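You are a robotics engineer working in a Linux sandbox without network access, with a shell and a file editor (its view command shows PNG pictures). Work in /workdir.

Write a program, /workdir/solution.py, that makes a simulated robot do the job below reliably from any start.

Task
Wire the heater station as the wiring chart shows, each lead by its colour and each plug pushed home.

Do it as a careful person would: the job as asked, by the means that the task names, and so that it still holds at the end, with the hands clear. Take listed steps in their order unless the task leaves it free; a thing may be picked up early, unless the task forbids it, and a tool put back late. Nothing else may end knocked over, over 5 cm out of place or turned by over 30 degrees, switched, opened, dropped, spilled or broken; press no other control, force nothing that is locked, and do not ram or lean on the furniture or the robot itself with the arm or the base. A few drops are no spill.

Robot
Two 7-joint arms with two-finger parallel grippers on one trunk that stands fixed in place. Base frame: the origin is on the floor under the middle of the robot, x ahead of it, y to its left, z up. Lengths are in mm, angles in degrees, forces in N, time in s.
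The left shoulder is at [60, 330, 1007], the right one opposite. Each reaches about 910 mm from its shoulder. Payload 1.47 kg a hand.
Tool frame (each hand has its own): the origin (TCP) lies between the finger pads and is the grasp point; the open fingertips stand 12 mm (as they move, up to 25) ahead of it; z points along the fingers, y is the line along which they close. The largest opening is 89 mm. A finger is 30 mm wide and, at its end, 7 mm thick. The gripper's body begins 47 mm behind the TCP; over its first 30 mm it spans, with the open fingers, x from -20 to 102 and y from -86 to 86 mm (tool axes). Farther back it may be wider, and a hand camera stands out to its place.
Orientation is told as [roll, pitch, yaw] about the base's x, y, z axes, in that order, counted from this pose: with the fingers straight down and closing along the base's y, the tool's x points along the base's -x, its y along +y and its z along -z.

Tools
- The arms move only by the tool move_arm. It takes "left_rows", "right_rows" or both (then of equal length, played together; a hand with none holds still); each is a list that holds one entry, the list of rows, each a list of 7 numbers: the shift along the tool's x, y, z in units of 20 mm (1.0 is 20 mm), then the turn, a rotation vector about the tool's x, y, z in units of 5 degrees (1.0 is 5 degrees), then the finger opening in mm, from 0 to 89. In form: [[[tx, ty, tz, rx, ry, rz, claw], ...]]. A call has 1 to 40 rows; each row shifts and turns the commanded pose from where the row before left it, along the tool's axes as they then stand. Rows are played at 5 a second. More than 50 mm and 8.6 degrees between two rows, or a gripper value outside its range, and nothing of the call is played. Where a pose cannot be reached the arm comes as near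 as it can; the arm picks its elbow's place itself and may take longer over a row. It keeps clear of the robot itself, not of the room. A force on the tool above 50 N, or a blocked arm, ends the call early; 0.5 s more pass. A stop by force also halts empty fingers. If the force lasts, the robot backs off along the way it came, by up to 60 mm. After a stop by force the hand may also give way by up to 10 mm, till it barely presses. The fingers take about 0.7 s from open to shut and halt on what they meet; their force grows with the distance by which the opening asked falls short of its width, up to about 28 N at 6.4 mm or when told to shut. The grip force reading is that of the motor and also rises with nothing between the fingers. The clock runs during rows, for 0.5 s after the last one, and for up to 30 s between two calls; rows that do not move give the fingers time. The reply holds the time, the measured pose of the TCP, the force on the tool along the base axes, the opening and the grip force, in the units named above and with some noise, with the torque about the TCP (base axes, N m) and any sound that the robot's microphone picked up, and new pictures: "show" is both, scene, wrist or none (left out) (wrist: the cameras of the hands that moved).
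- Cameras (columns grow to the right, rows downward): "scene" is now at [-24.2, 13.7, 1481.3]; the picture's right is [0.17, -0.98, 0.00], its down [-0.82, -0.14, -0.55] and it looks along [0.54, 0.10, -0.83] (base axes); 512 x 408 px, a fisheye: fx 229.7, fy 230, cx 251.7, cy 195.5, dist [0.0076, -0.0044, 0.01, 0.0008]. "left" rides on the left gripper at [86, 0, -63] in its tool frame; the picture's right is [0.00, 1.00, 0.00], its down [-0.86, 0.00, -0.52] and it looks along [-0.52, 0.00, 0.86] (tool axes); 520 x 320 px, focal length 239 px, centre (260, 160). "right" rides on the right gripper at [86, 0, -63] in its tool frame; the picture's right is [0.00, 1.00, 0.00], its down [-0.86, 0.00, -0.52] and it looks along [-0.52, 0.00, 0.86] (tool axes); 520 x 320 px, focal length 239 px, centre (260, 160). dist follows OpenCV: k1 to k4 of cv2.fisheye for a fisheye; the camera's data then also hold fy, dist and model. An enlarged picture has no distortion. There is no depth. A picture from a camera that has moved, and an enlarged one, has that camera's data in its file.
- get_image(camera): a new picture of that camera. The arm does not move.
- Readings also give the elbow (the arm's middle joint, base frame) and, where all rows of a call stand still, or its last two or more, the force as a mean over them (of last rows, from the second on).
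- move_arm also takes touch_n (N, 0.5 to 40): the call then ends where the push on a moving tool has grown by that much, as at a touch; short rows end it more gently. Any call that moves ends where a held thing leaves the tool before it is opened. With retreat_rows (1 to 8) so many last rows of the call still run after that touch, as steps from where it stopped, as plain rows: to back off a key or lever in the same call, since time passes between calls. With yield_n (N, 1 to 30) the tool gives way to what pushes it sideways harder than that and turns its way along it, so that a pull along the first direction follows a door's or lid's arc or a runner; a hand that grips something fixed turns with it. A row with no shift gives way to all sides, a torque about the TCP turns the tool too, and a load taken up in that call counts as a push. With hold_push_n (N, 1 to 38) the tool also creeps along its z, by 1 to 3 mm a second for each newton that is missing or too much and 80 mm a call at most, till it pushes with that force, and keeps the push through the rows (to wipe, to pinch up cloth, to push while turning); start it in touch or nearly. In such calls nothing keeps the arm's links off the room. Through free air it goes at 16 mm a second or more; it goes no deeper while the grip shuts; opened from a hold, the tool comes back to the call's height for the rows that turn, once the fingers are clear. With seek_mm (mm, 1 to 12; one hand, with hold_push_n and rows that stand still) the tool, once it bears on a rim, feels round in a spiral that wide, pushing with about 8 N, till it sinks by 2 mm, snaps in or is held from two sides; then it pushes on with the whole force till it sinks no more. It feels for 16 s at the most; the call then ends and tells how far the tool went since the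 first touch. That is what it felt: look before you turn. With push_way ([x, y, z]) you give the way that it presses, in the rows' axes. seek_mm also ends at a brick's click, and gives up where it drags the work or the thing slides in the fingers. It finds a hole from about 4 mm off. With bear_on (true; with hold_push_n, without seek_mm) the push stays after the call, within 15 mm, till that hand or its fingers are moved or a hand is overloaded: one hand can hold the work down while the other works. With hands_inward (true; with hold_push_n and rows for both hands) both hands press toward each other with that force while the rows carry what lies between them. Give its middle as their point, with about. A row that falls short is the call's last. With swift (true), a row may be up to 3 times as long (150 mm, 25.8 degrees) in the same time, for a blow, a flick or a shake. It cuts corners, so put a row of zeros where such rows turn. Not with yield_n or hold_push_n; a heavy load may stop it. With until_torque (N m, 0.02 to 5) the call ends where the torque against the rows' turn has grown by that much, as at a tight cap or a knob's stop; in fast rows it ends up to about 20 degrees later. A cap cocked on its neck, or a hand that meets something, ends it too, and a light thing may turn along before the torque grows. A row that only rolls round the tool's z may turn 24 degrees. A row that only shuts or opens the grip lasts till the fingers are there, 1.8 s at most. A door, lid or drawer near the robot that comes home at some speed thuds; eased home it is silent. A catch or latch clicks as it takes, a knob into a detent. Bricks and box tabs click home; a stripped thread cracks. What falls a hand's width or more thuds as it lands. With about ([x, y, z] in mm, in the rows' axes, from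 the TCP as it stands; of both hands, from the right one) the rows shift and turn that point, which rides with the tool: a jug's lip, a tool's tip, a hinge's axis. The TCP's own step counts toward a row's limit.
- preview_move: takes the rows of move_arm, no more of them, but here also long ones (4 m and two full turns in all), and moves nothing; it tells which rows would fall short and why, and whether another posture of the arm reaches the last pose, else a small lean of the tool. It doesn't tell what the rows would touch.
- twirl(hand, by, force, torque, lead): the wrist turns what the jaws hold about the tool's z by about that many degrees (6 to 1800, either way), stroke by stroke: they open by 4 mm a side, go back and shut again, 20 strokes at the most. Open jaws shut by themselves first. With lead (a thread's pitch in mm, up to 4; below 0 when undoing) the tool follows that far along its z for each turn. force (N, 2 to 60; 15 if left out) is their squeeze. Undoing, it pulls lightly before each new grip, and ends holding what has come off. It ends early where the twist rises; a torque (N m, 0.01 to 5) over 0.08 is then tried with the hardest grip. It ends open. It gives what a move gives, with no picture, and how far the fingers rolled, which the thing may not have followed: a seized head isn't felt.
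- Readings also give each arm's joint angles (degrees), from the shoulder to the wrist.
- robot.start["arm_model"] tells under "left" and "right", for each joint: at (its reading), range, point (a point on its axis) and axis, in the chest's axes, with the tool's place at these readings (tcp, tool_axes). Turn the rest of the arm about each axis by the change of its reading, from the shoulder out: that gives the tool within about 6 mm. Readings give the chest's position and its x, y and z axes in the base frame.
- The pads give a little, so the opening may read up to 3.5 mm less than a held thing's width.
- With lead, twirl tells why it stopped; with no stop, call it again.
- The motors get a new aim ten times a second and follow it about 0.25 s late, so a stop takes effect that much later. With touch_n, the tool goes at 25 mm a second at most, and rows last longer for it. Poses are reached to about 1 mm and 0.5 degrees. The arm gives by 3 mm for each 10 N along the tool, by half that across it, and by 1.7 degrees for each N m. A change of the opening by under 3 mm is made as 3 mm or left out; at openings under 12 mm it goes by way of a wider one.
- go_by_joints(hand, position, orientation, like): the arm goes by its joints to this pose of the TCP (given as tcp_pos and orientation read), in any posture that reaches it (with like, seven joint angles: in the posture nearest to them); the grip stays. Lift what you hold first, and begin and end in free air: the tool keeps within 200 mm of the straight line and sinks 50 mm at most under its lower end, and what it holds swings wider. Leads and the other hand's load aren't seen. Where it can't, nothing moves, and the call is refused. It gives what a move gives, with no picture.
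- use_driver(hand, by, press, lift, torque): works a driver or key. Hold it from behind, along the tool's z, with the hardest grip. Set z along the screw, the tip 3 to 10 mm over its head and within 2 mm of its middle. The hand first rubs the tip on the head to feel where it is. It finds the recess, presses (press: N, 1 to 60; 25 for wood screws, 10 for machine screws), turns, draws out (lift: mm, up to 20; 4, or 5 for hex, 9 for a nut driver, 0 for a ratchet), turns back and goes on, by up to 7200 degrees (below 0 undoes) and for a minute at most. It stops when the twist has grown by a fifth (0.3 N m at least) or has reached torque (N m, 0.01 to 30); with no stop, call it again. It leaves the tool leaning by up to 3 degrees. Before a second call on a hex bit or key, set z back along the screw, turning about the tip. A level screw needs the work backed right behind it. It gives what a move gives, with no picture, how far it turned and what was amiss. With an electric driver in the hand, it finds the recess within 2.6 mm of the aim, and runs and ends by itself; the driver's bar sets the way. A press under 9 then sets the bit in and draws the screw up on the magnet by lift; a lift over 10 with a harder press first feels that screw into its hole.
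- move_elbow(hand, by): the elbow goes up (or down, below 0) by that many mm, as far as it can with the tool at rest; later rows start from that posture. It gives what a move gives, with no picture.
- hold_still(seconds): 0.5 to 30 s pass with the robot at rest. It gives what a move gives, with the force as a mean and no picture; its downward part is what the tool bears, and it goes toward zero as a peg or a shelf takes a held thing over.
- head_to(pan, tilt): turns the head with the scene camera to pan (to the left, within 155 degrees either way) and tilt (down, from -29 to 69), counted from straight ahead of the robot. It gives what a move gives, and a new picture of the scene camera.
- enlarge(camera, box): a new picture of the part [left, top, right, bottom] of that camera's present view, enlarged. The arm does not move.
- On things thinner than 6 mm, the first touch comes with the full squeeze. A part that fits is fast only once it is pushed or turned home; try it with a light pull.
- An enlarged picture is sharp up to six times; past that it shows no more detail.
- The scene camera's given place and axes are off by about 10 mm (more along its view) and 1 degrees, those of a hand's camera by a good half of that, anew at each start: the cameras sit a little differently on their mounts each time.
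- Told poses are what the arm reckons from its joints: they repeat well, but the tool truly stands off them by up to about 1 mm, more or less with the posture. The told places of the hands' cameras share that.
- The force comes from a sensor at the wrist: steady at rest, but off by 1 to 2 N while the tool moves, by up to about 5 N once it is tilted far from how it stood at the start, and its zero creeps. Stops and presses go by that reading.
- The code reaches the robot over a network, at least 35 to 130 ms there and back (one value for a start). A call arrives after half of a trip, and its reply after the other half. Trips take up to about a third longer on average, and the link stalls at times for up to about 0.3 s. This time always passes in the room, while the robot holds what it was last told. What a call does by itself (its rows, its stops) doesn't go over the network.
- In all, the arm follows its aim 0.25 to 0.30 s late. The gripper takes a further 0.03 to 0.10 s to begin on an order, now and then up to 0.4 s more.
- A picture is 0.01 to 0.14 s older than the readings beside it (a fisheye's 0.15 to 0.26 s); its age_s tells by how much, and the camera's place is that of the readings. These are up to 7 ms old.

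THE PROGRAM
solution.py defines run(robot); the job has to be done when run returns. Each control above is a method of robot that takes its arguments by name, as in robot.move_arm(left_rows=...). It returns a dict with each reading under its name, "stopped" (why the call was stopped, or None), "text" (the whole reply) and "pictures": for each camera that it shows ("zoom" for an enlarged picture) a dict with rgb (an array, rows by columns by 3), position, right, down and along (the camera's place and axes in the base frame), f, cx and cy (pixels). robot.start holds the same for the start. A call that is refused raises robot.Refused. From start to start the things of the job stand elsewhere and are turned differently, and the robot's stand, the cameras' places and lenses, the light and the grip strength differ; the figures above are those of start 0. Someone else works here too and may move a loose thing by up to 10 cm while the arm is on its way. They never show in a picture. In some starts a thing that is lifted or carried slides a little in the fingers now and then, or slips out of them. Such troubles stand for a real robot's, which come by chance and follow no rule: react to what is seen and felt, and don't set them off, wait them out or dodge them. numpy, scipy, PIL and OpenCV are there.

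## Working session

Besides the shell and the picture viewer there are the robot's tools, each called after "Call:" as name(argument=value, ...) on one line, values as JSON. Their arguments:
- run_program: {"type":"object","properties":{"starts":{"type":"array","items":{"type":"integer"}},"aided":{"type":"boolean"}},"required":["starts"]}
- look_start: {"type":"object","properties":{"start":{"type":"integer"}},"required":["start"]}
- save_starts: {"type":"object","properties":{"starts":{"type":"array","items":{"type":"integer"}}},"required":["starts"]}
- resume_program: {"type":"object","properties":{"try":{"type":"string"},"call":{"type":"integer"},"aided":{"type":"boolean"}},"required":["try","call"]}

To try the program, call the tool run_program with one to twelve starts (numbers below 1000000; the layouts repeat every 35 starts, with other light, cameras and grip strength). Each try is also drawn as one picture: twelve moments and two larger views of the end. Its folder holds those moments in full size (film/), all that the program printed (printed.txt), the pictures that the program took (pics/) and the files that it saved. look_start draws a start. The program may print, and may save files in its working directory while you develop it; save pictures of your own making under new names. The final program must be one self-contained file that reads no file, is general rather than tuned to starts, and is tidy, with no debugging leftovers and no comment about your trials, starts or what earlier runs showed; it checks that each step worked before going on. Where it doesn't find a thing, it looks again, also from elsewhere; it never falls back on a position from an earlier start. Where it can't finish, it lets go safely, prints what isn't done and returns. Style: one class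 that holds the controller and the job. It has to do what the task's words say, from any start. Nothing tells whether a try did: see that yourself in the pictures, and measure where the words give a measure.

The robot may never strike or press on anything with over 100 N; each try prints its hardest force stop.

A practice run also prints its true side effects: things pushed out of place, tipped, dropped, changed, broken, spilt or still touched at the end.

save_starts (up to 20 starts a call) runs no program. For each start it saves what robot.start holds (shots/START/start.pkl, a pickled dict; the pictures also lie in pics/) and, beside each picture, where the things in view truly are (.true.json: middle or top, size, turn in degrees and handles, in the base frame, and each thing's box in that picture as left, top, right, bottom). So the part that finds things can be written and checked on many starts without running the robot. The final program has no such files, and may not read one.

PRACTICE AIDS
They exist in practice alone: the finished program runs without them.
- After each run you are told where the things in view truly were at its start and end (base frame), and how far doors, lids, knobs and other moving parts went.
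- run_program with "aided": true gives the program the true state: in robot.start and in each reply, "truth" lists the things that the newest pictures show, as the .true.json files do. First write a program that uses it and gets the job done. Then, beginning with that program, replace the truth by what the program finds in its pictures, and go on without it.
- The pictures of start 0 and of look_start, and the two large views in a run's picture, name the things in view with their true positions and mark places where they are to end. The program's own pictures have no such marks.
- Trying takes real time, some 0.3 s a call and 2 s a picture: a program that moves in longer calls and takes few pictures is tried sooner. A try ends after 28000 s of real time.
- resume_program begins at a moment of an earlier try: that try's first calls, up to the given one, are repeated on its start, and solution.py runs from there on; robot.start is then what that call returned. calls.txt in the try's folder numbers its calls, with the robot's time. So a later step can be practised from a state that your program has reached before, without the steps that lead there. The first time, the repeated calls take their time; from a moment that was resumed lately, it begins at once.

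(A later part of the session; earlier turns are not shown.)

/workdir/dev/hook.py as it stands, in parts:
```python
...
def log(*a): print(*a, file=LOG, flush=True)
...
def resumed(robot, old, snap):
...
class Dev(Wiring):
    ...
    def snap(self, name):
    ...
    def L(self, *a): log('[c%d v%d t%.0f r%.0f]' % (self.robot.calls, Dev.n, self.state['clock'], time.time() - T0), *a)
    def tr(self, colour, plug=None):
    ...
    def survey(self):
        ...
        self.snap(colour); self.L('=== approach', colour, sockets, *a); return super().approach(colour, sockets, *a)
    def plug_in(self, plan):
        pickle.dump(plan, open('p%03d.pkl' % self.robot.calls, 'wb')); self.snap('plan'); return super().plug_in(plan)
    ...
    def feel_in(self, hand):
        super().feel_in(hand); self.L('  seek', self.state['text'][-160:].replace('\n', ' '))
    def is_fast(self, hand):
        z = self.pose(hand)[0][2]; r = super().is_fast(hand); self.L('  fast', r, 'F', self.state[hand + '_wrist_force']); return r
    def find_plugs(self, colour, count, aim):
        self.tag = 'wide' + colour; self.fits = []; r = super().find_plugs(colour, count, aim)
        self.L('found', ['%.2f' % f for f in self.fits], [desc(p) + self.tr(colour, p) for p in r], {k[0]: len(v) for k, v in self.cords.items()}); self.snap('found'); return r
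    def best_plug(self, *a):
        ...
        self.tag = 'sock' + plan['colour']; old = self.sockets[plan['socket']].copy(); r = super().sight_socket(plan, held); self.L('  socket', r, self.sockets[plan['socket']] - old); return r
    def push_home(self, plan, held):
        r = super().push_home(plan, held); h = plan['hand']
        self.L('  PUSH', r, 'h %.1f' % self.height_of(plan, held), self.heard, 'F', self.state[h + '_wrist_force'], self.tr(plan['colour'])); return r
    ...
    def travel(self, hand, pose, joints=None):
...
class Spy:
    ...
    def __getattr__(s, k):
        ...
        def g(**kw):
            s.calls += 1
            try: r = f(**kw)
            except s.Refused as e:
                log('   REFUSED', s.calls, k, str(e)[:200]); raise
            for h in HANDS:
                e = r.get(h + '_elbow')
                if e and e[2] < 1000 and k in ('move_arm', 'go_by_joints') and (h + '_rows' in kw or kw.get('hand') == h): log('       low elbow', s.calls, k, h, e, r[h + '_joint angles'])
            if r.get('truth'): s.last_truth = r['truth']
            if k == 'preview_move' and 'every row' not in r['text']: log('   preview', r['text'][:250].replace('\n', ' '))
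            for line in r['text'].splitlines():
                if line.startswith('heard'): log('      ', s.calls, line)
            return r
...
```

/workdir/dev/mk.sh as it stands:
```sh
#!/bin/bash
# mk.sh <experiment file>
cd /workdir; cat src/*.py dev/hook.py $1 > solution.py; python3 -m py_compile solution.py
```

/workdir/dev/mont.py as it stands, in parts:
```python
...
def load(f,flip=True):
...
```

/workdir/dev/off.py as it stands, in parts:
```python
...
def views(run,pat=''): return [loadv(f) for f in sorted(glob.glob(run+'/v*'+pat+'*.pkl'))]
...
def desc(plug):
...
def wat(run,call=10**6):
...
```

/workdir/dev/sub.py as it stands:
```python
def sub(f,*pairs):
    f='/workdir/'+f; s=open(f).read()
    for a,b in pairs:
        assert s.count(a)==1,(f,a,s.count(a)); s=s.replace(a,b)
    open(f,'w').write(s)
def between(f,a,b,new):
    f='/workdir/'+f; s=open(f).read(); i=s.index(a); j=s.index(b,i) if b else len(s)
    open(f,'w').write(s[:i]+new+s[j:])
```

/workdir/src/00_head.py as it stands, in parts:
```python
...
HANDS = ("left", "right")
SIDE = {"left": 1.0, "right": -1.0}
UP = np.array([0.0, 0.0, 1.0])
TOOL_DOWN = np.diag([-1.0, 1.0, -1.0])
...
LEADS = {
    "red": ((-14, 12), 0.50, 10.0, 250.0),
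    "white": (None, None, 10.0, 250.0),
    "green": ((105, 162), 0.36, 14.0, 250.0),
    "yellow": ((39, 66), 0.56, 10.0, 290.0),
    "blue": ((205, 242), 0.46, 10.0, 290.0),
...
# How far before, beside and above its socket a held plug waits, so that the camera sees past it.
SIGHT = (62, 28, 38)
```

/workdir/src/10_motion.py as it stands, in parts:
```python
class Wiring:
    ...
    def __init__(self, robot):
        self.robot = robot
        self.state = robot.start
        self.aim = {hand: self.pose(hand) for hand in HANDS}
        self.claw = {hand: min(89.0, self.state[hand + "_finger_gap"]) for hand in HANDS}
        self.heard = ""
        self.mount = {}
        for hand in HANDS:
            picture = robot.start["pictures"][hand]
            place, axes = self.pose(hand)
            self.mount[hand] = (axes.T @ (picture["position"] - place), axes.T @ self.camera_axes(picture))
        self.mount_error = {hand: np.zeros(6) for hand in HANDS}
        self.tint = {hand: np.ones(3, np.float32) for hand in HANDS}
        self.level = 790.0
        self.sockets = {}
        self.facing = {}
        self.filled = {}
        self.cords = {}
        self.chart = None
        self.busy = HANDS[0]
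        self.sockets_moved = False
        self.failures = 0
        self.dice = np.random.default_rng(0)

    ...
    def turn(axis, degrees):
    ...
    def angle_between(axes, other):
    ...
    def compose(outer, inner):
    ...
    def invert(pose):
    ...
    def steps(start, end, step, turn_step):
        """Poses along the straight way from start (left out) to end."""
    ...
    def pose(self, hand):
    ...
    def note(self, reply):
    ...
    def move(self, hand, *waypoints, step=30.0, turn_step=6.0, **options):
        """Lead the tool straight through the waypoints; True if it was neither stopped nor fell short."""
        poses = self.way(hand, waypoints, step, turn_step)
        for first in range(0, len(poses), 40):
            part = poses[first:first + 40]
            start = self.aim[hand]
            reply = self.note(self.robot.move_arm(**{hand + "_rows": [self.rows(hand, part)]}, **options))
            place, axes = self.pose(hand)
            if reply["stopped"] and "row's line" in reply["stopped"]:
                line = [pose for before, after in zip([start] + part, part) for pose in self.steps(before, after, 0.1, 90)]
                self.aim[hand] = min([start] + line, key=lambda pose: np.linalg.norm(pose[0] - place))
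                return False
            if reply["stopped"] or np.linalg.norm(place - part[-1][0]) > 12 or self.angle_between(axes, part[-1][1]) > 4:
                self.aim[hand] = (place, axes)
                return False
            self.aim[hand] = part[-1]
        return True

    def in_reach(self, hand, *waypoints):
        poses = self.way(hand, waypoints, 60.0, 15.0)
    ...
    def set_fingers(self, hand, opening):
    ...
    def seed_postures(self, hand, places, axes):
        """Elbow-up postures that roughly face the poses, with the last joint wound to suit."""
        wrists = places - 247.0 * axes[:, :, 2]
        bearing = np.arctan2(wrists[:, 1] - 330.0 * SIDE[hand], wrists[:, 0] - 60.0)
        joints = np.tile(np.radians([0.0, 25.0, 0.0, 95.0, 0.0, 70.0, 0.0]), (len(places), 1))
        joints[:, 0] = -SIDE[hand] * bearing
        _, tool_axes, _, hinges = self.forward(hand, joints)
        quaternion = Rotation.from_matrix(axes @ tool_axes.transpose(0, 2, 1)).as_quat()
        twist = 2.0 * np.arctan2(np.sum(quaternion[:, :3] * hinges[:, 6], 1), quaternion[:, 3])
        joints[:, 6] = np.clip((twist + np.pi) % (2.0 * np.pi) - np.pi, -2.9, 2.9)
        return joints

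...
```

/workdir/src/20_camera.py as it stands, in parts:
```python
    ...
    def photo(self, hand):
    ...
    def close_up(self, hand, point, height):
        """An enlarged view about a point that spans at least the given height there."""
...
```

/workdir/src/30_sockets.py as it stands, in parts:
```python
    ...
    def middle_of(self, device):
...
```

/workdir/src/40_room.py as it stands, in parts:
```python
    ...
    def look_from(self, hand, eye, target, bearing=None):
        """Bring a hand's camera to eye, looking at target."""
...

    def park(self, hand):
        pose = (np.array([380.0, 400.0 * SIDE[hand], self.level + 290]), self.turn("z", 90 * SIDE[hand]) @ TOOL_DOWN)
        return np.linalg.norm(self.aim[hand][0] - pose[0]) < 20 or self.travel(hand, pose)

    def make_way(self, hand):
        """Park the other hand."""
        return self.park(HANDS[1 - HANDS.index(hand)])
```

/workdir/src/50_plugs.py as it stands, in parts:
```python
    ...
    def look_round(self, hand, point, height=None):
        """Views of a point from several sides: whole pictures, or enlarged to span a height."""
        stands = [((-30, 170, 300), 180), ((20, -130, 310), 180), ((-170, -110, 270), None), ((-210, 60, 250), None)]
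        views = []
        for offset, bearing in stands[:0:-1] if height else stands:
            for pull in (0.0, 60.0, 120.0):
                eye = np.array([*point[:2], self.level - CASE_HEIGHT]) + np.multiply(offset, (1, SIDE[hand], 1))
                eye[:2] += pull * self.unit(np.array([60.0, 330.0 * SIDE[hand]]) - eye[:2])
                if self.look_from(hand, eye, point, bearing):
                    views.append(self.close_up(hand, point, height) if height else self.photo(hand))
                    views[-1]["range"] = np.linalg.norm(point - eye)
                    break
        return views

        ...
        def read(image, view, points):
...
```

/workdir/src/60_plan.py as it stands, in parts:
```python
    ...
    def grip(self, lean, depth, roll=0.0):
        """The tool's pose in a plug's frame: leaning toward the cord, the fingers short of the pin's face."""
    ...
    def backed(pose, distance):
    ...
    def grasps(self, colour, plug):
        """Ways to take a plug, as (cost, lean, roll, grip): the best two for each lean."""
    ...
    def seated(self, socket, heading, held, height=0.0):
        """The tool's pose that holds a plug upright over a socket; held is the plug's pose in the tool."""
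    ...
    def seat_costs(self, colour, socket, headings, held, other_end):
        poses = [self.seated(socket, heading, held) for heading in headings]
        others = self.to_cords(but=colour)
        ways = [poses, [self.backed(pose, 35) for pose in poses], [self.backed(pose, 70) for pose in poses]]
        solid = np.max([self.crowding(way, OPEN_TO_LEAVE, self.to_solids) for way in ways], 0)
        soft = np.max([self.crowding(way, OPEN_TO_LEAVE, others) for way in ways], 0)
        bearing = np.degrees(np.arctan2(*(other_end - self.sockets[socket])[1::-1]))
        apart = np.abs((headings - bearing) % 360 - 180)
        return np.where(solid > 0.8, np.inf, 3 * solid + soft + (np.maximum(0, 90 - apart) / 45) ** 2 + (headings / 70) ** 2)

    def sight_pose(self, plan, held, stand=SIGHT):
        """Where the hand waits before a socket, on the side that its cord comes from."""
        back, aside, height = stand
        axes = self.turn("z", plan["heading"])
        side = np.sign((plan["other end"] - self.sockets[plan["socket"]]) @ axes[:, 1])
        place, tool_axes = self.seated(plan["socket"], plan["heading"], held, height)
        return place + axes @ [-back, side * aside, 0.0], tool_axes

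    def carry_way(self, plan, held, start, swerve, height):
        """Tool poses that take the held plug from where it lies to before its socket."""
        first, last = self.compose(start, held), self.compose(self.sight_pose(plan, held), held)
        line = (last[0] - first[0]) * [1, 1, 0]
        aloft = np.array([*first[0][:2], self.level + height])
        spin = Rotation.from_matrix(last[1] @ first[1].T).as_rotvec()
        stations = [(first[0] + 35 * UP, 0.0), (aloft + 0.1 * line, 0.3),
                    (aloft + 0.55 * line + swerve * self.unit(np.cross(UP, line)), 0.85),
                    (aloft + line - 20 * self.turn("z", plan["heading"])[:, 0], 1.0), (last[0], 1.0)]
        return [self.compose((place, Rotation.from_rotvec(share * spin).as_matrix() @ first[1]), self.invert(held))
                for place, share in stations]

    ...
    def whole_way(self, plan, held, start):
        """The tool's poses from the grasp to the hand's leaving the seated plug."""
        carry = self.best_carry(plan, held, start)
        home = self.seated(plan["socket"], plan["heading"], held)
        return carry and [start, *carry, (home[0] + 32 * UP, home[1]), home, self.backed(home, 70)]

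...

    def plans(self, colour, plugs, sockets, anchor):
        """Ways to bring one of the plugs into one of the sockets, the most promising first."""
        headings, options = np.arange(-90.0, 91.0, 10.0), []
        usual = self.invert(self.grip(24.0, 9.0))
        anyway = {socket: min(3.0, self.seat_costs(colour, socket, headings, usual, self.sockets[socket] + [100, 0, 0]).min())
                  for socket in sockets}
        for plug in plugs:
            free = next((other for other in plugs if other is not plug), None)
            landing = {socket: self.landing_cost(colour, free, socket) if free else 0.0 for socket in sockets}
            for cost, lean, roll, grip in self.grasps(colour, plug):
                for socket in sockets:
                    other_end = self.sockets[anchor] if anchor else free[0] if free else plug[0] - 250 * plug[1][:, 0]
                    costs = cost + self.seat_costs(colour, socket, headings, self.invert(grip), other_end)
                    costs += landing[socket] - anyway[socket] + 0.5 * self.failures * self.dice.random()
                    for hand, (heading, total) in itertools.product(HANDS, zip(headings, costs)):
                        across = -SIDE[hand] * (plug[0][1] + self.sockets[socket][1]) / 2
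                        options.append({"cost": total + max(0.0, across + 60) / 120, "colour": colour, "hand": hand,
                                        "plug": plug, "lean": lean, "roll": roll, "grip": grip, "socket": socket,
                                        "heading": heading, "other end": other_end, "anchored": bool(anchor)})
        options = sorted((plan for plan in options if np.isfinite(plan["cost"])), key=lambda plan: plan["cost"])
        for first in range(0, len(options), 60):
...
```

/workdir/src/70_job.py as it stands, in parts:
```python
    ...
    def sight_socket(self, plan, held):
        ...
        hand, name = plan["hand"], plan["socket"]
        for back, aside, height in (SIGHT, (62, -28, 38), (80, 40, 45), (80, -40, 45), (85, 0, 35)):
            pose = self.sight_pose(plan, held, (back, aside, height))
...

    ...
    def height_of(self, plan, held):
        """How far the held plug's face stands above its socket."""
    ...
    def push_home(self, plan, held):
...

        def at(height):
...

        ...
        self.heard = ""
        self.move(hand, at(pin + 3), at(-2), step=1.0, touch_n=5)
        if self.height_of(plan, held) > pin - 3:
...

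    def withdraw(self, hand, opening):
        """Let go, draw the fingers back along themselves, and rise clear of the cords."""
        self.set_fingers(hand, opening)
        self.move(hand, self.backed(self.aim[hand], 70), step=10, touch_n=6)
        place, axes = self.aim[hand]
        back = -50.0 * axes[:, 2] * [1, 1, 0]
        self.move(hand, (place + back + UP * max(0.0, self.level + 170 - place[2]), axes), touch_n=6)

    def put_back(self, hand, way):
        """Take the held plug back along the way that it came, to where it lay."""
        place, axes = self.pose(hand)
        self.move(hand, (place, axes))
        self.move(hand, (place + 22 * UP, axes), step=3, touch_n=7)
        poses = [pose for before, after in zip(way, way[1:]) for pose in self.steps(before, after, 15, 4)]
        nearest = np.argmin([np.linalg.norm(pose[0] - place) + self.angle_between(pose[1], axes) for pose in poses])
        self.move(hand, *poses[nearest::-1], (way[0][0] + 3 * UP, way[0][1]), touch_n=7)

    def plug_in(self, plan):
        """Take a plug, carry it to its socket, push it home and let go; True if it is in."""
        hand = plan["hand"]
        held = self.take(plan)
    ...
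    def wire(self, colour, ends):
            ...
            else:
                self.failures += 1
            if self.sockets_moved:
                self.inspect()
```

```bash
cd /workdir && grep -v "pre-grasp\|closer\|fast True\|socket True\|taken p\|found\|survey" runs/014_start15/log.txt | sed -e 's/stopped in row/@/; s/the force on the tool changed.*//; s/pan, tilt: [^]]*]//' -e "s/'//g" | cut -c1-330 | head -40; grep -c . runs/014_start15/log.txt; grep REFUSED runs/014_start15/log.txt | cut -d' ' -f6- | sed 's/[0-9]\+/N/g' | sort | uniq -c
```

```text
[c30 v18 t79 r118] === approach red [(power supply, 1), (controller, 0)] None [467.  -16.4 765.9]
[c49 v25 t120 r174] take {cost: 1.33, hand: right, lean: 18.0, roll: 0.74, socket: (power supply, 1), heading: 20.0} c[484.7 -65.3 757. ] yaw -90 pitch -0.4 roll -1
[c59 v28 t141 r241]   held 2.73 p[-16.4   0.9  29.4] lean 18.3 skew 0.0 roll 0 gap 13.3  ERR [ 0.6 -0.1 -0.1] tilt 0/1
       62 heard: snap
[c62 v28 t150 r274]   seek  heard: snap @ 5 (right hand): it sank and bears again, or is held from two sides; the commanded pose is now the measured one
[c64 v28 t153 r280]   PUSH True h 0.5 heard: snap F [0.1, -0.7, -2.3]  TRUTH [([505.0, 191.0, 763.0], 60), ([576.0, 20.0, 804.0], 3)]
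[c67 v28 t164 r293] === approach red [(controller, 0)] (power supply, 1) [522.9 139.  765.9]
[c83 v35 t187 r327] === approach red [(controller, 0)] (power supply, 1) [522.9 139.  765.9]
[c99 v42 t218 r369] === approach red [(controller, 0)] (power supply, 1) [522.9 139.  765.9]
[c115 v49 t252 r429] === approach red [(controller, 0)] (power supply, 1) [522.9 139.  765.9]
[c131 v56 t289 r491] === approach red [(controller, 0)] (power supply, 1) [522.9 139.  765.9]
[c147 v63 t326 r552] === approach white [(power supply, 0), (jar warmer, 0)] None [481.9 -49.4 765.9]
[c188 v69 t381 r633] take {cost: 2.52, hand: left, lean: 18.0, roll: 1.25, socket: (power supply, 0), heading: -20.0} c[442.9 206.4 756.8] yaw 90 pitch 0.6 roll -1
[c198 v72 t403 r712]   held 2.52 p[-17.5   0.8  28.4] lean 17.2 skew 0.0 roll 0 gap 13.3  ERR [ 0.2 -1.   0.5] tilt 1/1
       201 heard: snap
[c201 v72 t411 r746]   seek   heard: snap @ 5 (left hand): it sank and bears again, or is held from two sides; the commanded pose is now the measured one
[c203 v72 t414 r753]   PUSH True h 1.1 heard: snap F [1.8, 1.5, -1.4]  TRUTH [([576.0, 61.0, 804.0], 2), ([460.0, -76.0, 762.0], 63)]
       low elbow 205 move_arm left [305.1, 443.2, 882.1] [144.6, -112.2, -107.1, 145.9, -12.7, -94.6, -98.6]
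       low elbow 206 move_arm left [296.9, 446.9, 869.1] [142.6, -115.6, -103.6, 148.7, -11.6, -94.7, -104.0]
[c206 v72 t421 r762]     move stop heldwhite {touch_n: 6} left 120.7 F [2.8, 1.6, 0.9] SHORT clock: 420.6
left_tcp_pos: [486.3, 94.0, 848.4]
left_orientation: [1.2, 76.0, 161.3]
[c206 v72 t421 r762] === approach white [(jar warmer, 0)] (power supply, 0) [486.2 -32.9 765.9]
       low elbow 207 move_arm left [296.9, 446.9, 869.1] [142.6, -115.5, -104.0, 148.6, -12.2, -94.6, -103.9]
       low elbow 224 move_arm left [296.9, 447.0, 870.0] [142.6, -115.4, -104.0, 148.6, -12.2, -94.6, -103.8]
[c224 v79 t462 r826]     travel failed left [462.7 -76.  829.7]
[c224 v79 t462 r826]     travel failed left [464.3 -83.5 829.2]
[c224 v79 t462 r827]     travel failed left [462.7 -76.  829.7]
[c224 v79 t462 r827]     travel failed left [456.8 -77.1 827.9]
[c224 v79 t462 r828]     travel failed left [455.6 -69.4 827.4]
[c224 v79 t462 r828]     travel failed left [464.3 -83.5 829.2]
[c224 v79 t462 r829]     travel failed left [455.6 -69.4 827.4]
[c224 v79 t462 r829]     travel failed left [462.7 -76.  829.7]
[c224 v79 t462 r829]     travel failed left [456.8 -77.1 827.9]
[c224 v79 t462 r830]     travel failed left [470.2 -82.1 830.2]
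[c224 v79 t462 r830]     travel failed left [464.3 -83.5 829.2]
[c224 v79 t462 r831]     travel failed left [455.6 -69.4 827.4]
[c224 v79 t462 r831]     travel failed left [462.7 -76.  829.7]
[c224 v79 t462 r832]     travel failed left [456.8 -77.1 827.9]
[c224 v79 t462 r832]     travel failed left [462.7 -76.  829.7]
234
     34 go_by_joints it found no way there; nothing moved
```

```bash
cd /workdir && sed -n '1,12p' runs/014_start15/log.txt | cut -c1-200 | head -3; grep -n "c7[0-9] \|c8[0-3] " runs/014_start15/log.txt | cut -c1-250; grep "REFUSED\|preview" runs/014_start15/log.txt | head -12 | cut -c1-300; cat > /tmp/a.py <<'E'
exec(open('/workdir/dev/off.py').read())
run='runs/014_start15'
w=wat(run,80)
for h in HANDS: print(w.robot.start['arm_model'][h]['range'])
m=w.robot.start['arm_model']['left']; P=np.array(m['point']); print(np.linalg.norm(np.diff(np.vstack([P,m['tcp']]),axis=0),axis=1))
vs=[v for v in views(run,'zoomred')][3:6]
for v in vs: v['range']=330
plug,sh=w.best_plug(vs,'red',np.array([505,191,763.])); print(desc(plug),sh)
print([('%.2f'%o[0],o[1],round(o[2])) for o in w.grasps('red',plug)])
for p in itertools.islice(w.plans('red',[plug],[('controller',0)],('power supply',1)),8):
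    st=w.compose(plug,p['grip'])
    print({k:p[k] for k in ('hand','lean','heading')},'%.2f'%p['cost'],np.degrees(p['posture']),w.whole_way(p,w.invert(p['grip']),st) is not None)
E
python3 /tmp/a.py
```

```text
[c30 v18 t79 r118] survey True 790.9 {'left': array([-2.1,  1.2, -2.2,  0.2,  0. , -0.3]), 'right': array([ 3.4,  1.1, -6. ,  0.9, -0.4,  0.5])} {'left': array([ 97.,  99., 104.], dtype=float32), 'rig
[c30 v18 t79 r118] === approach red [('power supply', 1), ('controller', 0)] None [467.  -16.4 765.9]
[c39 v22 t98 r144] found ['0.88', '0.88'] ['c[485.3 -65.4 757.3] yaw -88 pitch 1.8 roll 16 ERR [ 1.3 -0.5  0.2] tilt 88/90', 'c[486.4 206.3 756.2] yaw 89 pitch 0.7 roll -15 ERR [ 1.4 -0.6 -0.8] tilt 8
17:[c77 v32 t175 r309] found ['0.89'] ['c[506.2 190.  763.5] yaw 145 pitch 30.8 roll -15 ERR [ 0.5 -0.5 -0.1] tilt 59/60'] {'r': 1796, 'w': 1880, 'g': 1765, 'y': 772, 'b': 672}
18:[c83 v35 t187 r321] closer c[506.2 189.8 763.4] yaw 145 pitch 32.0 roll -9 ERR [ 0.4 -0.7 -0.2] tilt 58/60 0.88
19:[c83 v35 t187 r327] === approach red [('controller', 0)] ('power supply', 1) [522.9 139.  765.9]
   REFUSED 70 go_by_joints it found no way there; nothing moved
   REFUSED 71 go_by_joints it found no way there; nothing moved
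   REFUSED 86 go_by_joints it found no way there; nothing moved
   REFUSED 87 go_by_joints it found no way there; nothing moved
   REFUSED 102 go_by_joints it found no way there; nothing moved
   REFUSED 103 go_by_joints it found no way there; nothing moved
   REFUSED 118 go_by_joints it found no way there; nothing moved
   REFUSED 119 go_by_joints it found no way there; nothing moved
   REFUSED 134 go_by_joints it found no way there; nothing moved
   REFUSED 135 go_by_joints it found no way there; nothing moved
   REFUSED 152 go_by_joints it found no way there; nothing moved
   REFUSED 153 go_by_joints it found no way there; nothing moved
[[-175.0, 175.0], [-116.0, 118.0], [-175.0, 175.0], [-3.0, 181.0], [-175.0, 175.0], [-95.0, 178.0], [-175.0, 175.0]]
[[-175.0, 175.0], [-116.0, 118.0], [-175.0, 175.0], [-3.0, 181.0], [-175.0, 175.0], [-95.0, 178.0], [-175.0, 175.0]]
[  0.  293.   52.4 351.2   0.  123.2 149.8]
c [505.7 190.1 763. ] yaw 144.7 pitch 32.0 roll -9 0.8777136829898803
[('0.18', 18.0, 9), ('0.25', 18.0, 2), ('0.41', 24.0, 9), ('0.48', 24.0, 17), ('1.15', 30.0, 9), ('1.20', 30.0, 2), ('2.02', 36.0, 9), ('2.03', 36.0, 2)]
{'hand': 'left', 'lean': 18.0, 'heading': np.float64(20.0)} 0.25 [ 13.5   4.6   3.1 142.   12.2  20.4 -29.7] True
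{'hand': 'left', 'lean': 18.0, 'heading': np.float64(20.0)} 0.31 [ 20.2   3.8  -2.2 144.3  -9.1  16.7  -5.7] True
{'hand': 'left', 'lean': 24.0, 'heading': np.float64(0.0)} 0.39 [ 15.3   7.    1.4 135.9   4.9  29.5 -22.7] True
{'hand': 'left', 'lean': 24.0, 'heading': np.float64(10.0)} 0.41 [ 15.3   7.    1.4 135.9   4.9  29.5 -22.7] True
{'hand': 'left', 'lean': 18.0, 'heading': np.float64(-20.0)} 0.45 [ 13.5   4.6   3.1 142.   12.2  20.4 -29.7] True
{'hand': 'left', 'lean': 24.0, 'heading': np.float64(-10.0)} 0.46 [ 15.3   7.    1.4 135.9   4.9  29.5 -22.7] True
{'hand': 'left', 'lean': 24.0, 'heading': np.float64(0.0)} 0.46 [  9.2   9.    4.5 132.5  15.1  34.8 -37.4] True
{'hand': 'left', 'lean': 24.0, 'heading': np.float64(20.0)} 0.47 [ 15.3   7.    1.4 135.9   4.9  29.5 -22.7] True
```

View /workdir/runs/014_start15/film.png

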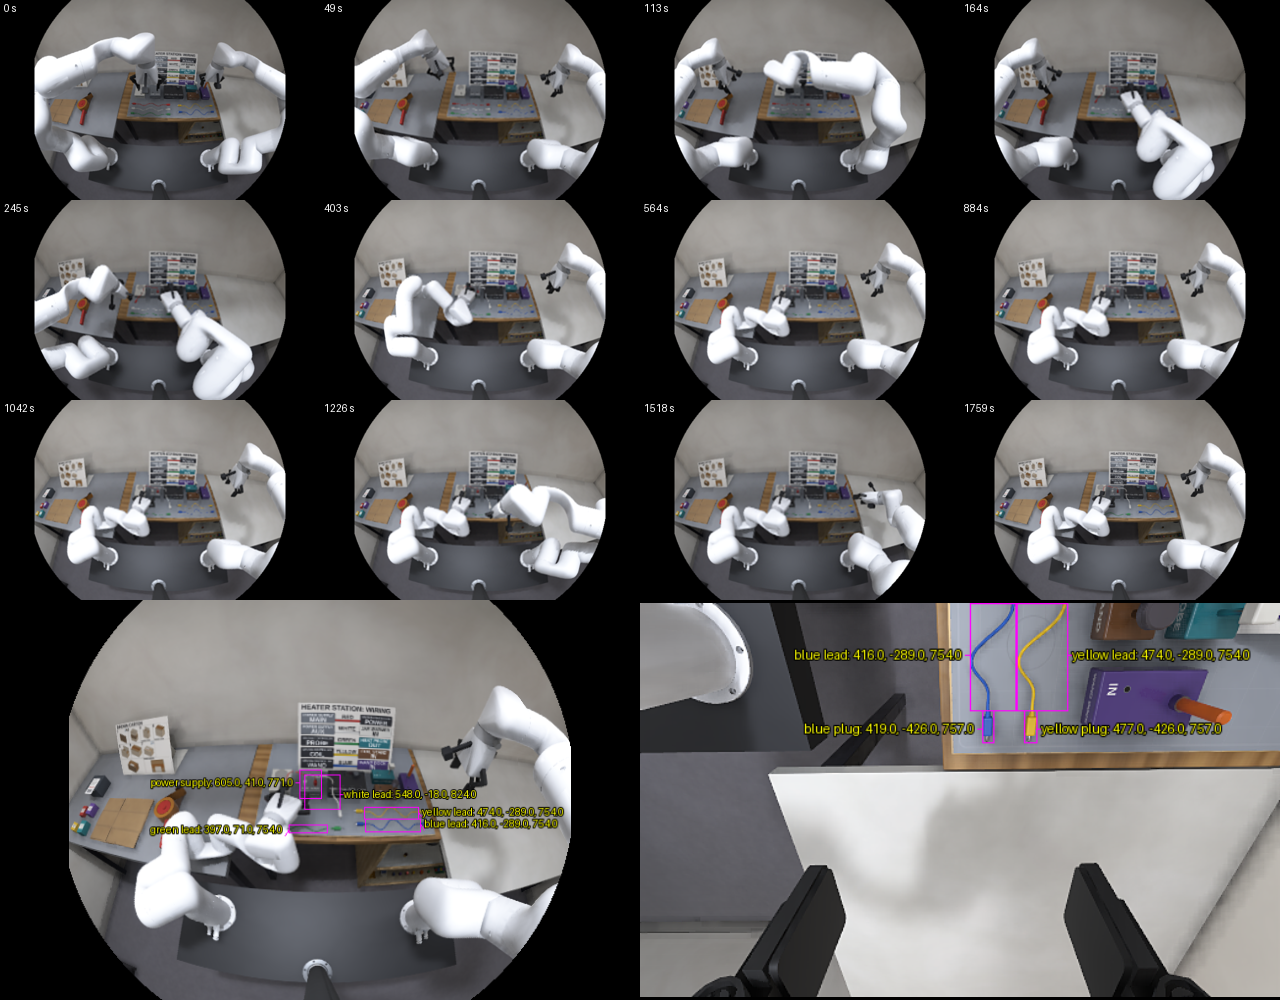

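```bash
cd /workdir && cat > /tmp/p.py <<'E'
import sys; sys.path.insert(0,'/workdir/dev')
from sub import *
between('src/10_motion.py','            if reply["stopped"] and "row\'s line"','        return True\n\n    def in_reach','''            if reply["stopped"]:
                self.aim[hand] = (place, axes)
                if "row's line" in reply["stopped"]:
                    line = [pose for before, after in zip([start] + part, part) for pose in self.steps(before, after, 0.1, 90)]
                    self.aim[hand] = min([start] + line, key=lambda pose: np.linalg.norm(pose[0] - place))
                return False
            self.aim[hand] = part[-1]
            if np.linalg.norm(place - part[-1][0]) > 25 or self.angle_between(axes, part[-1][1]) > 6:
                return False
''')
between('src/70_job.py','    def is_fast(self','    def push_home(','''    def force(self, hand):
        return np.array(self.state[hand + "_wrist_force"], float)

    def press(self, plan, held, rest):
        """Press down step by step, giving way sideways, till the plug snaps home or will not go on."""
        hand, pin = plan["hand"], LEADS[plan["colour"]][2]
        for _ in range(30):
            push = self.force(hand) - rest
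            if "snap" in self.heard or push[2] > (9 if self.height_of(plan, held) > pin - 2.5 else 33):
                return
            place, axes = self.aim[hand]
            self.move(hand, (place + [*np.clip(0.25 * push[:2], -1, 1), -2.0], axes))

''')
between('src/70_job.py','        self.move(hand, at(pin + 3), at(-2)','    def withdraw(','''        self.move(hand, at(pin + 2))
        rest = self.force(hand)
        self.press(plan, held, rest)
        if "snap" not in self.heard and self.height_of(plan, held) > pin - 2.5:
            self.feel_in(hand)
            self.press(plan, held, rest)
        self.move(hand, self.pose(hand))
        return "snap" in self.heard and self.height_of(plan, held) < 4

''')
between('dev/hook.py',"    def is_fast(","    def find_plugs(","""    def force(self, hand):
        f = super().force(hand); log('         F', f, 'T', np.array(self.state[hand + '_torque']) * 1000, 'aim-pose', self.aim[hand][0] - self.pose(hand)[0], 'h %.1f' % self.height_of(*self.cur), self.tr(self.cur[0]['colour'])[:0]); return f
    def press(self, plan, held, rest):
        self.cur = (plan, held); super().press(plan, held, rest)
""")
sub('dev/hook.py',("        r = super().push_home(plan, held);","        self.cur = (plan, held); r = super().push_home(plan, held);"),
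("self.L('  seek', self.state['text'][-160:].replace('\\n', ' '))","self.L('  seek', [l[-60:] for l in self.state['text'].splitlines() if 'since' in l], (self.state['stopped'] or '')[30:70])"),
("if k == 'preview_move' and","if r.get('stopped') and 'measured' not in r['stopped'] and 'line' not in r['stopped']: log('   STOP', r['stopped'])\n            if k == 'move_arm' and not r.get('stopped') and 'short' in r['text']: log('   TEXT', [l for l in r['text'].splitlines() if 'short' in l])\n            if k == 'preview_move' and"))
E
python3 /tmp/p.py; cat > dev/e8.py <<'E'

def run(robot):
    old='/workdir/runs/014_start0'
    w=resumed(robot,old,'w040_plan.pkl'); plan=pickle.load(open(old+'/p040.pkl','rb')); h=plan['hand']; w.claw[h]=0.0
    held=pickle.load(open(old+'/f021.pkl','rb'))[0]; w.tag='sockred'
    w.sockets[plan['socket']]=w.compose(w.pose(h),held)[0]-22*UP+ERR
    w.push_home(plan,held); w.photo(h); w.L(w.tr('red'))
    print(open('log.txt').read())
ERR=np.array([0,0,0.])
E
dev/mk.sh dev/e8.py; sed -n 47,52p runs/014_start0/calls.txt; ls runs/014_start0/[pw]0[0-5]*
```

```text
47 110.6 s move_arm
48 110.7 s enlarge
49 114.7 s move_arm
50 114.7 s enlarge
51 116.2 s move_arm
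52 119.1 s move_arm
runs/014_start0/p040.pkl
runs/014_start0/w022_red.pkl
runs/014_start0/w031_found.pkl
runs/014_start0/w040_plan.pkl
runs/014_start0/w059_red.pkl
```

Call:
resume_program(try="014_start0", call=49, aided=true)

```text
start 0: the program ran to its end; ended at 129 s after 17 calls; force stops 0; side effects: hs red lead b is still touched; picture: runs/015_start0/film.png
truly, at the start (base frame, mm): red lead middle [576.0, 127.0, 754.0]; red plug middle [577.0, 264.0, 757.0], turned 43.0 degrees; red plug middle [577.0, -10.0, 757.0], turned 135.0 degrees; white lead middle [533.0, 127.0, 754.0]; white plug middle [534.0, 264.0, 757.0], turned 43.0 degrees; white plug middle [534.0, -10.0, 757.0], turned 135.0 degrees; green lead middle [490.0, 127.0, 754.0]; green plug middle [491.0, 266.0, 757.0], turned 60.0 degrees; green plug middle [491.0, -12.0, 757.0], turned 118.0 degrees; yellow lead middle [567.0, -233.0, 754.0]; yellow plug middle [570.0, -96.0, 757.0], turned 24.0 degrees; yellow plug middle [570.0, -370.0, 757.0], turned 150.0 degrees; blue lead middle [509.0, -233.0, 754.0]; blue plug middle [512.0, -96.0, 757.0], turned 24.0 degrees; blue plug middle [512.0, -370.0, 757.0], turned 150.0 degrees; jar warmer middle [697.0, 222.0, 773.0], turned -90.0 degrees
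truly, at the end (base frame, mm): red lead middle [660.0, 162.0, 826.0]; red plug middle [669.0, 77.0, 803.0], turned 10.0 degrees; yellow lead middle [567.0, -233.0, 754.0]; yellow plug middle [570.0, -370.0, 757.0], turned 170.0 degrees; blue lead middle [509.0, -233.0, 754.0]; blue plug middle [512.0, -370.0, 757.0], turned 169.0 degrees; power supply middle [697.0, 97.0, 771.0], turned -90.0 degrees; station controller middle [697.0, -53.0, 777.0], turned -90.0 degrees; grey work board middle [722.0, -53.0, 745.0], turned -90.0 degrees; jar warmer middle [697.0, 222.0, 773.0], turned -90.0 degrees; wiring chart middle [879.0, -53.0, 884.0], turned -90.0 degrees; coil stand middle [657.0, -218.0, 796.0], turned -90.0 degrees; heat probe middle [744.0, -218.0, 800.0], turned -90.0 degrees; wand dock middle [697.0, -333.0, 808.0], turned -90.0 degrees
[c2 v1 t116 r172]   held 2.74 p[-17.1   0.4  29.6] lean 17.3 skew 0.0 roll 0 gap 13.2  ERR [ 0.  -0.3 -2.2] tilt 1/1
         F [-0.2  0.5 -0.9] T [ -40. -140. -100.] aim-pose [0.8 0.2 0.2] h 12.2 
         F [-0.2  0.5 -0.9] T [ -40. -140. -100.] aim-pose [0.8 0.2 0.2] h 11.9 
         F [ 0.   0.3 -1.1] T [ -20. -170.  -80.] aim-pose [0.7 0.3 0.2] h 9.9 
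         F [ 0.   0.4 -0.8] T [ -40. -130.  -90.] aim-pose [0.9 0.2 0.3] h 7.8 
         F [0.8 0.5 0.9] T [ -40. -240. -130.] aim-pose [ 0.6  0.2 -0.7] h 6.9 
         F [-0.8  1.1  3. ] T [ -10. -230. -120.] aim-pose [ 0.8  0.2 -1.6] h 5.8 
         F [-2.4  1.3  6.1] T [  20. -240.  -70.] aim-pose [ 0.6  0.2 -2.9] h 5.2 
         F [-0.1  0.1  6.2] T [   0. -280.  -70.] aim-pose [ 0.5  0.4 -3.6] h 4.0 
         F [-4.7  1.9  9.4] T [  60. -190.  -20.] aim-pose [ 0.2  0.7 -5. ] h 3.4 
         F [-2.7  1.1 10.5] T [  20. -280.  -60.] aim-pose [-0.6  0.9 -6.8] h 3.3 
         F [-2.1  1.2 12.4] T [  40. -360.  -70.] aim-pose [-1.1  0.9 -8. ] h 2.6 
         F [-2.6  1.3 14.2] T [  50. -380.  -40.] aim-pose [-1.6  1.1 -9.5] h 2.1 
       15 heard: snap
         F [ 1.9  0.  11.1] T [ -30. -300. -140.] aim-pose [-2.2  1.1 -7.8] h -1.6 
[c16 v1 t129 r213]   PUSH True h -1.3 heard: snap F [2.9, 0.4, 0.8]  TRUTH [([596.0, 250.0, 763.0], 60), ([669.0, 77.0, 803.0], 1)]
[c17 v2 t129 r215]  TRUTH [([596.0, 250.0, 763.0], 60), ([669.0, 77.0, 803.0], 1)]
```

```bash
cd /workdir && sed -i 's/^ERR=.*/ERR=np.array([2.0,-1.0,0.])/' dev/e8.py && sed -i "s/ 'T', np.array(self.state\[hand + '_torque'\]) \* 1000, 'aim-pose', self.aim\[hand\]\[0\] - self.pose(hand)\[0\],//" dev/hook.py && dev/mk.sh dev/e8.py
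```

```text
(no output)
```

Call:
resume_program(try="014_start0", call=49, aided=true)

```text
start 0: the program ran to its end; ended at 129 s after 17 calls; force stops 0; side effects: hs red lead b is still touched; picture: runs/016_start0/film.png
truly, at the start (base frame, mm): red lead middle [576.0, 127.0, 754.0]; red plug middle [577.0, 264.0, 757.0], turned 43.0 degrees; red plug middle [577.0, -10.0, 757.0], turned 135.0 degrees; white lead middle [533.0, 127.0, 754.0]; white plug middle [534.0, 264.0, 757.0], turned 43.0 degrees; white plug middle [534.0, -10.0, 757.0], turned 135.0 degrees; green lead middle [490.0, 127.0, 754.0]; green plug middle [491.0, 266.0, 757.0], turned 60.0 degrees; green plug middle [491.0, -12.0, 757.0], turned 118.0 degrees; yellow lead middle [567.0, -233.0, 754.0]; yellow plug middle [570.0, -96.0, 757.0], turned 24.0 degrees; yellow plug middle [570.0, -370.0, 757.0], turned 150.0 degrees; blue lead middle [509.0, -233.0, 754.0]; blue plug middle [512.0, -96.0, 757.0], turned 24.0 degrees; blue plug middle [512.0, -370.0, 757.0], turned 150.0 degrees; jar warmer middle [697.0, 222.0, 773.0], turned -90.0 degrees
truly, at the end (base frame, mm): red lead middle [660.0, 162.0, 826.0]; red plug middle [669.0, 77.0, 803.0], turned 10.0 degrees; yellow lead middle [567.0, -233.0, 754.0]; yellow plug middle [570.0, -370.0, 757.0], turned 170.0 degrees; blue lead middle [509.0, -233.0, 754.0]; blue plug middle [512.0, -370.0, 757.0], turned 169.0 degrees; power supply middle [697.0, 97.0, 771.0], turned -90.0 degrees; station controller middle [697.0, -53.0, 777.0], turned -90.0 degrees; grey work board middle [722.0, -53.0, 745.0], turned -90.0 degrees; jar warmer middle [697.0, 222.0, 773.0], turned -90.0 degrees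; wiring chart middle [879.0, -53.0, 884.0], turned -90.0 degrees; coil stand middle [657.0, -218.0, 796.0], turned -90.0 degrees; heat probe middle [744.0, -218.0, 800.0], turned -90.0 degrees; wand dock middle [697.0, -333.0, 808.0], turned -90.0 degrees
[c2 v1 t116 r19]   held 2.76 p[-17.4   0.1  29.3] lean 17.3 skew 0.0 roll 0 gap 13.2  ERR [ 0.2  0.2 -2.2] tilt 1/1
         F [-0.1  0.6 -1. ] h 12.5 
         F [-0.1  0.6 -1. ] h 12.0 
         F [ 0.2  0.1 -0.5] h 9.3 
         F [-0.2  0.2 -0.7] h 8.5 
         F [-0.9  0.7  0.8] h 6.9 
         F [-2.9  1.4  4.7] h 6.9 
         F [-5.3  2.3  8.7] h 6.9 
         F [-4.1  1.9 11. ] h 6.9 
         F [-2.8  1.6  7.6] h 3.6 
         F [-3.5  2.1  9.3] h 2.9 
         F [-3.1  2.2 12.3] h 2.4 
         F [-1.4  1.4 13.1] h 2.2 
       15 heard: snap
         F [1.2 0.7 9.9] h -1.9 
[c16 v1 t129 r62]   PUSH True h -1.3 heard: snap F [2.3, 0.3, -0.6]  TRUTH [([596.0, 250.0, 763.0], 60), ([669.0, 77.0, 803.0], 1)]
[c17 v2 t129 r63]  TRUTH [([669.0, 77.0, 803.0], 1)]
```

```bash
cd /workdir && sed -i 's/^ERR=.*/ERR=np.array([-2.2,0.5,0.])/' dev/e8.py && dev/mk.sh dev/e8.py
```

```text
(no output)
```

Call:
resume_program(try="014_start0", call=49, aided=true)

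```text
start 0: the program ran to its end; ended at 129 s after 17 calls; force stops 0; side effects: hs red lead b is still touched; picture: runs/017_start0/film.png
truly, at the start (base frame, mm): red lead middle [576.0, 127.0, 754.0]; red plug middle [577.0, 264.0, 757.0], turned 43.0 degrees; red plug middle [577.0, -10.0, 757.0], turned 135.0 degrees; white lead middle [533.0, 127.0, 754.0]; white plug middle [534.0, 264.0, 757.0], turned 43.0 degrees; white plug middle [534.0, -10.0, 757.0], turned 135.0 degrees; green lead middle [490.0, 127.0, 754.0]; green plug middle [491.0, 266.0, 757.0], turned 60.0 degrees; green plug middle [491.0, -12.0, 757.0], turned 118.0 degrees; yellow lead middle [567.0, -233.0, 754.0]; yellow plug middle [570.0, -96.0, 757.0], turned 24.0 degrees; yellow plug middle [570.0, -370.0, 757.0], turned 150.0 degrees; blue lead middle [509.0, -233.0, 754.0]; blue plug middle [512.0, -96.0, 757.0], turned 24.0 degrees; blue plug middle [512.0, -370.0, 757.0], turned 150.0 degrees; jar warmer middle [697.0, 222.0, 773.0], turned -90.0 degrees
truly, at the end (base frame, mm): red lead middle [660.0, 162.0, 826.0]; red plug middle [668.0, 77.0, 803.0], turned 10.0 degrees; yellow lead middle [567.0, -233.0, 754.0]; yellow plug middle [570.0, -370.0, 757.0], turned 174.0 degrees; blue lead middle [509.0, -233.0, 754.0]; blue plug middle [512.0, -370.0, 757.0], turned 174.0 degrees; power supply middle [697.0, 97.0, 771.0], turned -90.0 degrees; station controller middle [697.0, -53.0, 777.0], turned -90.0 degrees; grey work board middle [722.0, -53.0, 745.0], turned -90.0 degrees; jar warmer middle [697.0, 222.0, 773.0], turned -90.0 degrees; wiring chart middle [879.0, -53.0, 884.0], turned -90.0 degrees; coil stand middle [657.0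, -218.0, 796.0], turned -90.0 degrees; heat probe middle [744.0, -218.0, 800.0], turned -90.0 degrees; wand dock middle [697.0, -333.0, 808.0], turned -90.0 degrees
[c2 v1 t116 r17]   held 2.74 p[-17.3   0.2  29.4] lean 17.5 skew 0.0 roll 0 gap 13.2  ERR [ 0.4  0.4 -1.7] tilt 1/1
         F [ 0.2  0.5 -0.8] h 12.7 
         F [ 0.2  0.5 -0.8] h 12.2 
         F [ 0.3  0.1 -0.6] h 9.9 
         F [ 0.1  0.  -0.7] h 9.1 
         F [-0.2  0.4  0.6] h 7.5 
         F [ 2.4 -0.2  2.4] h 6.6 
         F [2.  0.8 4.1] h 5.5 
         F [-0.9  1.2  6.9] h 4.6 
         F [-0.1  1.2  7.7] h 3.6 
         F [-1.4  1.4 10. ] h 3.1 
         F [-1.7  0.8 11.5] h 2.7 
         F [-3.   1.2 14.2] h 2.0 
       15 heard: snap
         F [1.2 0.8 9.6] h -2.0 
[c16 v1 t129 r64]   PUSH True h -1.4 heard: snap F [0.7, 0.5, 0.8]  TRUTH [([596.0, 250.0, 763.0], 60), ([668.0, 77.0, 803.0], 2)]
[c17 v2 t129 r65]  TRUTH [([668.0, 77.0, 803.0], 2)]
```

```bash
cd /workdir && cat > /tmp/p.py <<'E'
import sys; sys.path.insert(0,'/workdir/dev')
from sub import *
sub('src/00_head.py',("SIGHT = (62, 28, 38)","SIGHT = (48, 28, 38)"))
between('src/60_plan.py',"    def sight_pose(","    def carry_way(",'''    def steepened(self, axes, slope):
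        """Tool axes tipped about the fingers' closing line till the fingers slope down at least so much."""
        return axes @ self.turn("y", min(0.0, np.degrees(np.arctan2(-axes[2, 2], axes[2, 0])) % 360 - slope)) \\
            if axes[2, 0] > 0 > axes[2, 2] else axes

    def sight_pose(self, plan, held, stand=SIGHT):
        """Where the hand waits before a socket, on the side that its cord comes from."""
        back, aside, height = stand
        socket, way = self.sockets[plan["socket"]], self.turn("z", plan["heading"])
        side = np.sign((plan["other end"] - socket) @ way[:, 1])
        axes = self.steepened(self.seated(plan["socket"], plan["heading"], held)[1], 40.0)
        return socket + way @ [-back, side * aside, height] - axes @ held[0], axes

    def leaving(self, pose):
        """The poses by which the open hand draws back along its fingers, then rises clear of the cords."""
        place, axes = self.backed(pose, 45)
        rise = UP * max(0.0, self.level + 170 - place[2])
        return [(place, axes), (place - 35.0 * axes[:, 2] * [1, 1, 0] + rise, self.steepened(axes, 55.0))]

''')
sub('src/60_plan.py',("""        return axes @ self.turn("y", min(0.0, np.degrees(np.arctan2(-axes[2, 2], axes[2, 0])) % 360 - slope)) \\
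            if axes[2, 0] > 0 > axes[2, 2] else axes
""","""        return axes @ self.turn("y", min(0.0, np.degrees(np.arctan2(-axes[2, 2], axes[2, 0])) - slope))
"""),
("home, self.backed(home, 70)]","home, *self.leaving(home)]"),
("[self.backed(pose, 35) for pose in poses], [self.backed(pose, 70) for pose in poses]]","[self.backed(pose, 25) for pose in poses], [self.backed(pose, 50) for pose in poses]]"),
("""                    for hand, (heading, total) in itertools.product(HANDS, zip(headings, costs)):
                        across = -SIDE[hand] * (plug[0][1] + self.sockets[socket][1]) / 2
                        options.append({"cost": total + max(0.0, across + 60) / 120, "colour": colour, "hand": hand,
""","""                    for hand, (heading, total) in itertools.product(HANDS, zip(headings, costs)):
                        total += self.arm_cost(hand, plug, socket, heading)
                        options.append({"cost": total, "colour": colour, "hand": hand,
"""),
("    def plans(self,",'''    def arm_cost(self, hand, plug, socket, heading):
        """How far an arm has to reach across, and how tightly it has to fold before the socket."""
        wrist = self.sockets[socket] - 280 * self.turn("z", heading)[:, 0] + 110 * UP
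        folded = max(0.0, 400 - np.linalg.norm(wrist - SHOULDER[hand]))
        return max(0.0, 60 - SIDE[hand] * (plug[0][1] + self.sockets[socket][1]) / 2) / 120 + (folded / 80) ** 2

    def plans(self,'''))
sub('src/00_head.py',('UP = np','SHOULDER = {hand: np.array([60.0, 330.0 * side, 1007.0]) for hand, side in SIDE.items()}\nUP = np'))
sub('src/10_motion.py',("wrists[:, 1] - 330.0 * SIDE[hand], wrists[:, 0] - 60.0","wrists[:, 1] - SHOULDER[hand][1], wrists[:, 0] - SHOULDER[hand][0]"))
sub('src/50_plugs.py',("np.array([60.0, 330.0 * SIDE[hand]]) - eye[:2]","SHOULDER[hand][:2] - eye[:2]"))
between('src/40_room.py',"    def park(self","    def make_way(",'''    def park(self, hand):
        """Bring a hand up and aside; an arm that is folded too tightly for that is first led out and up."""
        pose = (np.array([380.0, 400.0 * SIDE[hand], self.level + 290]), self.turn("z", 90 * SIDE[hand]) @ TOOL_DOWN)
        for _ in range(3):
            if np.linalg.norm(self.aim[hand][0] - pose[0]) < 20 or self.travel(hand, pose):
                return True
            place, axes = self.aim[hand] = self.pose(hand)
            aloft = np.array([*place[:2], max(place[2], self.level + 230)])
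            self.move(hand, (aloft, self.steepened(axes, 60.0)), ((aloft + pose[0] + [100, 0, 0]) / 2, self.steepened(axes, 80.0)), touch_n=8)
            self.note(self.robot.move_elbow(hand=hand, by=300))
        return False

''')
sub('src/40_room.py',("            place, axes = self.aim[hand] = self.pose(hand)\n","            place, axes = self.pose(hand)\n"))
between('src/70_job.py',"    def withdraw(self","    def plug_in(",'''    def withdraw(self, hand, opening):
        """Let go and leave."""
        self.set_fingers(hand, opening)
        back, aloft = self.leaving(self.aim[hand])
        if not self.move(hand, back, step=10, touch_n=6):
            self.move(hand, back, step=10, touch_n=6)
        self.move(hand, aloft, touch_n=6)

    def put_back(self, hand, way):
        """Take the held plug back along the way that it came, unless it is stuck where it is."""
        place, axes = self.pose(hand)
        rest = self.force(hand)
        if not self.move(hand, (place + 20 * UP, axes), step=1.5, touch_n=4) or self.force(hand)[2] < rest[2] - 3:
            self.move(hand, (place, axes), step=1.5, touch_n=9)
            return
        poses = [pose for before, after in zip(way, way[1:]) for pose in self.steps(before, after, 15, 4)]
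        nearest = np.argmin([np.linalg.norm(pose[0] - place) + self.angle_between(pose[1], axes) for pose in poses])
        self.move(hand, *poses[nearest::-1], (way[0][0] + 3 * UP, way[0][1]), touch_n=7)

''')
sub('src/70_job.py',("(9 if self.height_of(plan, held) > pin - 2.5 else 33)","(14 if self.height_of(plan, held) > pin - 4 else 33)"),
("self.height_of(plan, held) > pin - 2.5:\n            self.feel_in","self.height_of(plan, held) > pin - 4:\n            self.feel_in"),
("(SIGHT, (62, -28, 38), (80, 40, 45), (80, -40, 45), (85, 0, 35))","(SIGHT, (48, -28, 38), (66, 40, 45), (66, -40, 45), (70, 0, 35))"),
("""                self.failures += 1
""","""                self.failures += 1
                self.park(self.busy)
"""))
sub('dev/hook.py',("f = super().force(hand); log('         F', f, 'h %.1f' % self.height_of(*self.cur), self.tr(self.cur[0]['colour'])[:0]); return f","f = super().force(hand); self.trace = getattr(self, 'trace', []) + ['%.1f:%.0f/%.0f' % (self.height_of(*self.cur) if hasattr(self, 'cur') else 0, f[2], np.hypot(*f[:2]))]; return f"),
("self.cur = (plan, held); r = super().push_home(plan, held);","self.cur = (plan, held); self.trace = []; r = super().push_home(plan, held); log('      trace', ' '.join(self.trace[1:]));"))
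E
python3 /tmp/p.py; grep -n "steepened" src/*.py | head; cat > /tmp/a.py <<'E'
exec(open('/workdir/dev/off.py').read())
run='runs/014_start15'
w=wat(run,80)
held=w.invert(w.grip(18,9))
for A in (w.seated(('controller',0),20,held)[1], TOOL_DOWN, TOOL_DOWN@w.turn('y',20), TOOL_DOWN@w.turn('y',-50), TOOL_DOWN@w.turn('y',100)):
    print(A[:,2],w.steepened(A,55)[:,2])
E
python3 /tmp/a.py
```

```text
src/40_room.py:119:            self.move(hand, (aloft, self.steepened(axes, 60.0)), ((aloft + pose[0] + [100, 0, 0]) / 2, self.steepened(axes, 80.0)), touch_n=8)
src/60_plan.py:75:    def steepened(self, axes, slope):
src/60_plan.py:84:        axes = self.steepened(self.seated(plan["socket"], plan["heading"], held)[1], 40.0)
src/60_plan.py:91:        return [(place, axes), (place - 35.0 * axes[:, 2] * [1, 1, 0] + rise, self.steepened(axes, 55.0))]
[ 0.9  0.3 -0.3] [ 0.5  0.2 -0.8]
[ 0.  0. -1.] [ 0.  0. -1.]
[-0.3  0.  -0.9] [-0.3  0.  -0.9]
[ 0.8  0.  -0.6] [ 0.8  0.  -0.6]
[-1.   0.   0.2] [-0.6  0.  -0.8]
```

```bash
cd /workdir && cat > dev/e9.py <<'E'

def run(robot):
    w=Dev(Spy(robot)); pickle.dump(robot.start,open('start.pkl','wb'))
    w.survey(); w.snap('s'); w.tag='chart'
    target=w.middle_of('controller')+[185,0,85]
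    for hand in HANDS[::-1]:
        w.make_way(hand)
        for off in ((-350,70,330),(-330,160,290)):
            ok=w.look_from(hand,target+np.multiply(off,(1,SIDE[hand],1)),target)
            if ok: w.close_up(hand,target,330)
            print(hand,ok,end=' ')
E
dev/mk.sh dev/e9.py
```

```text
(no output)
```

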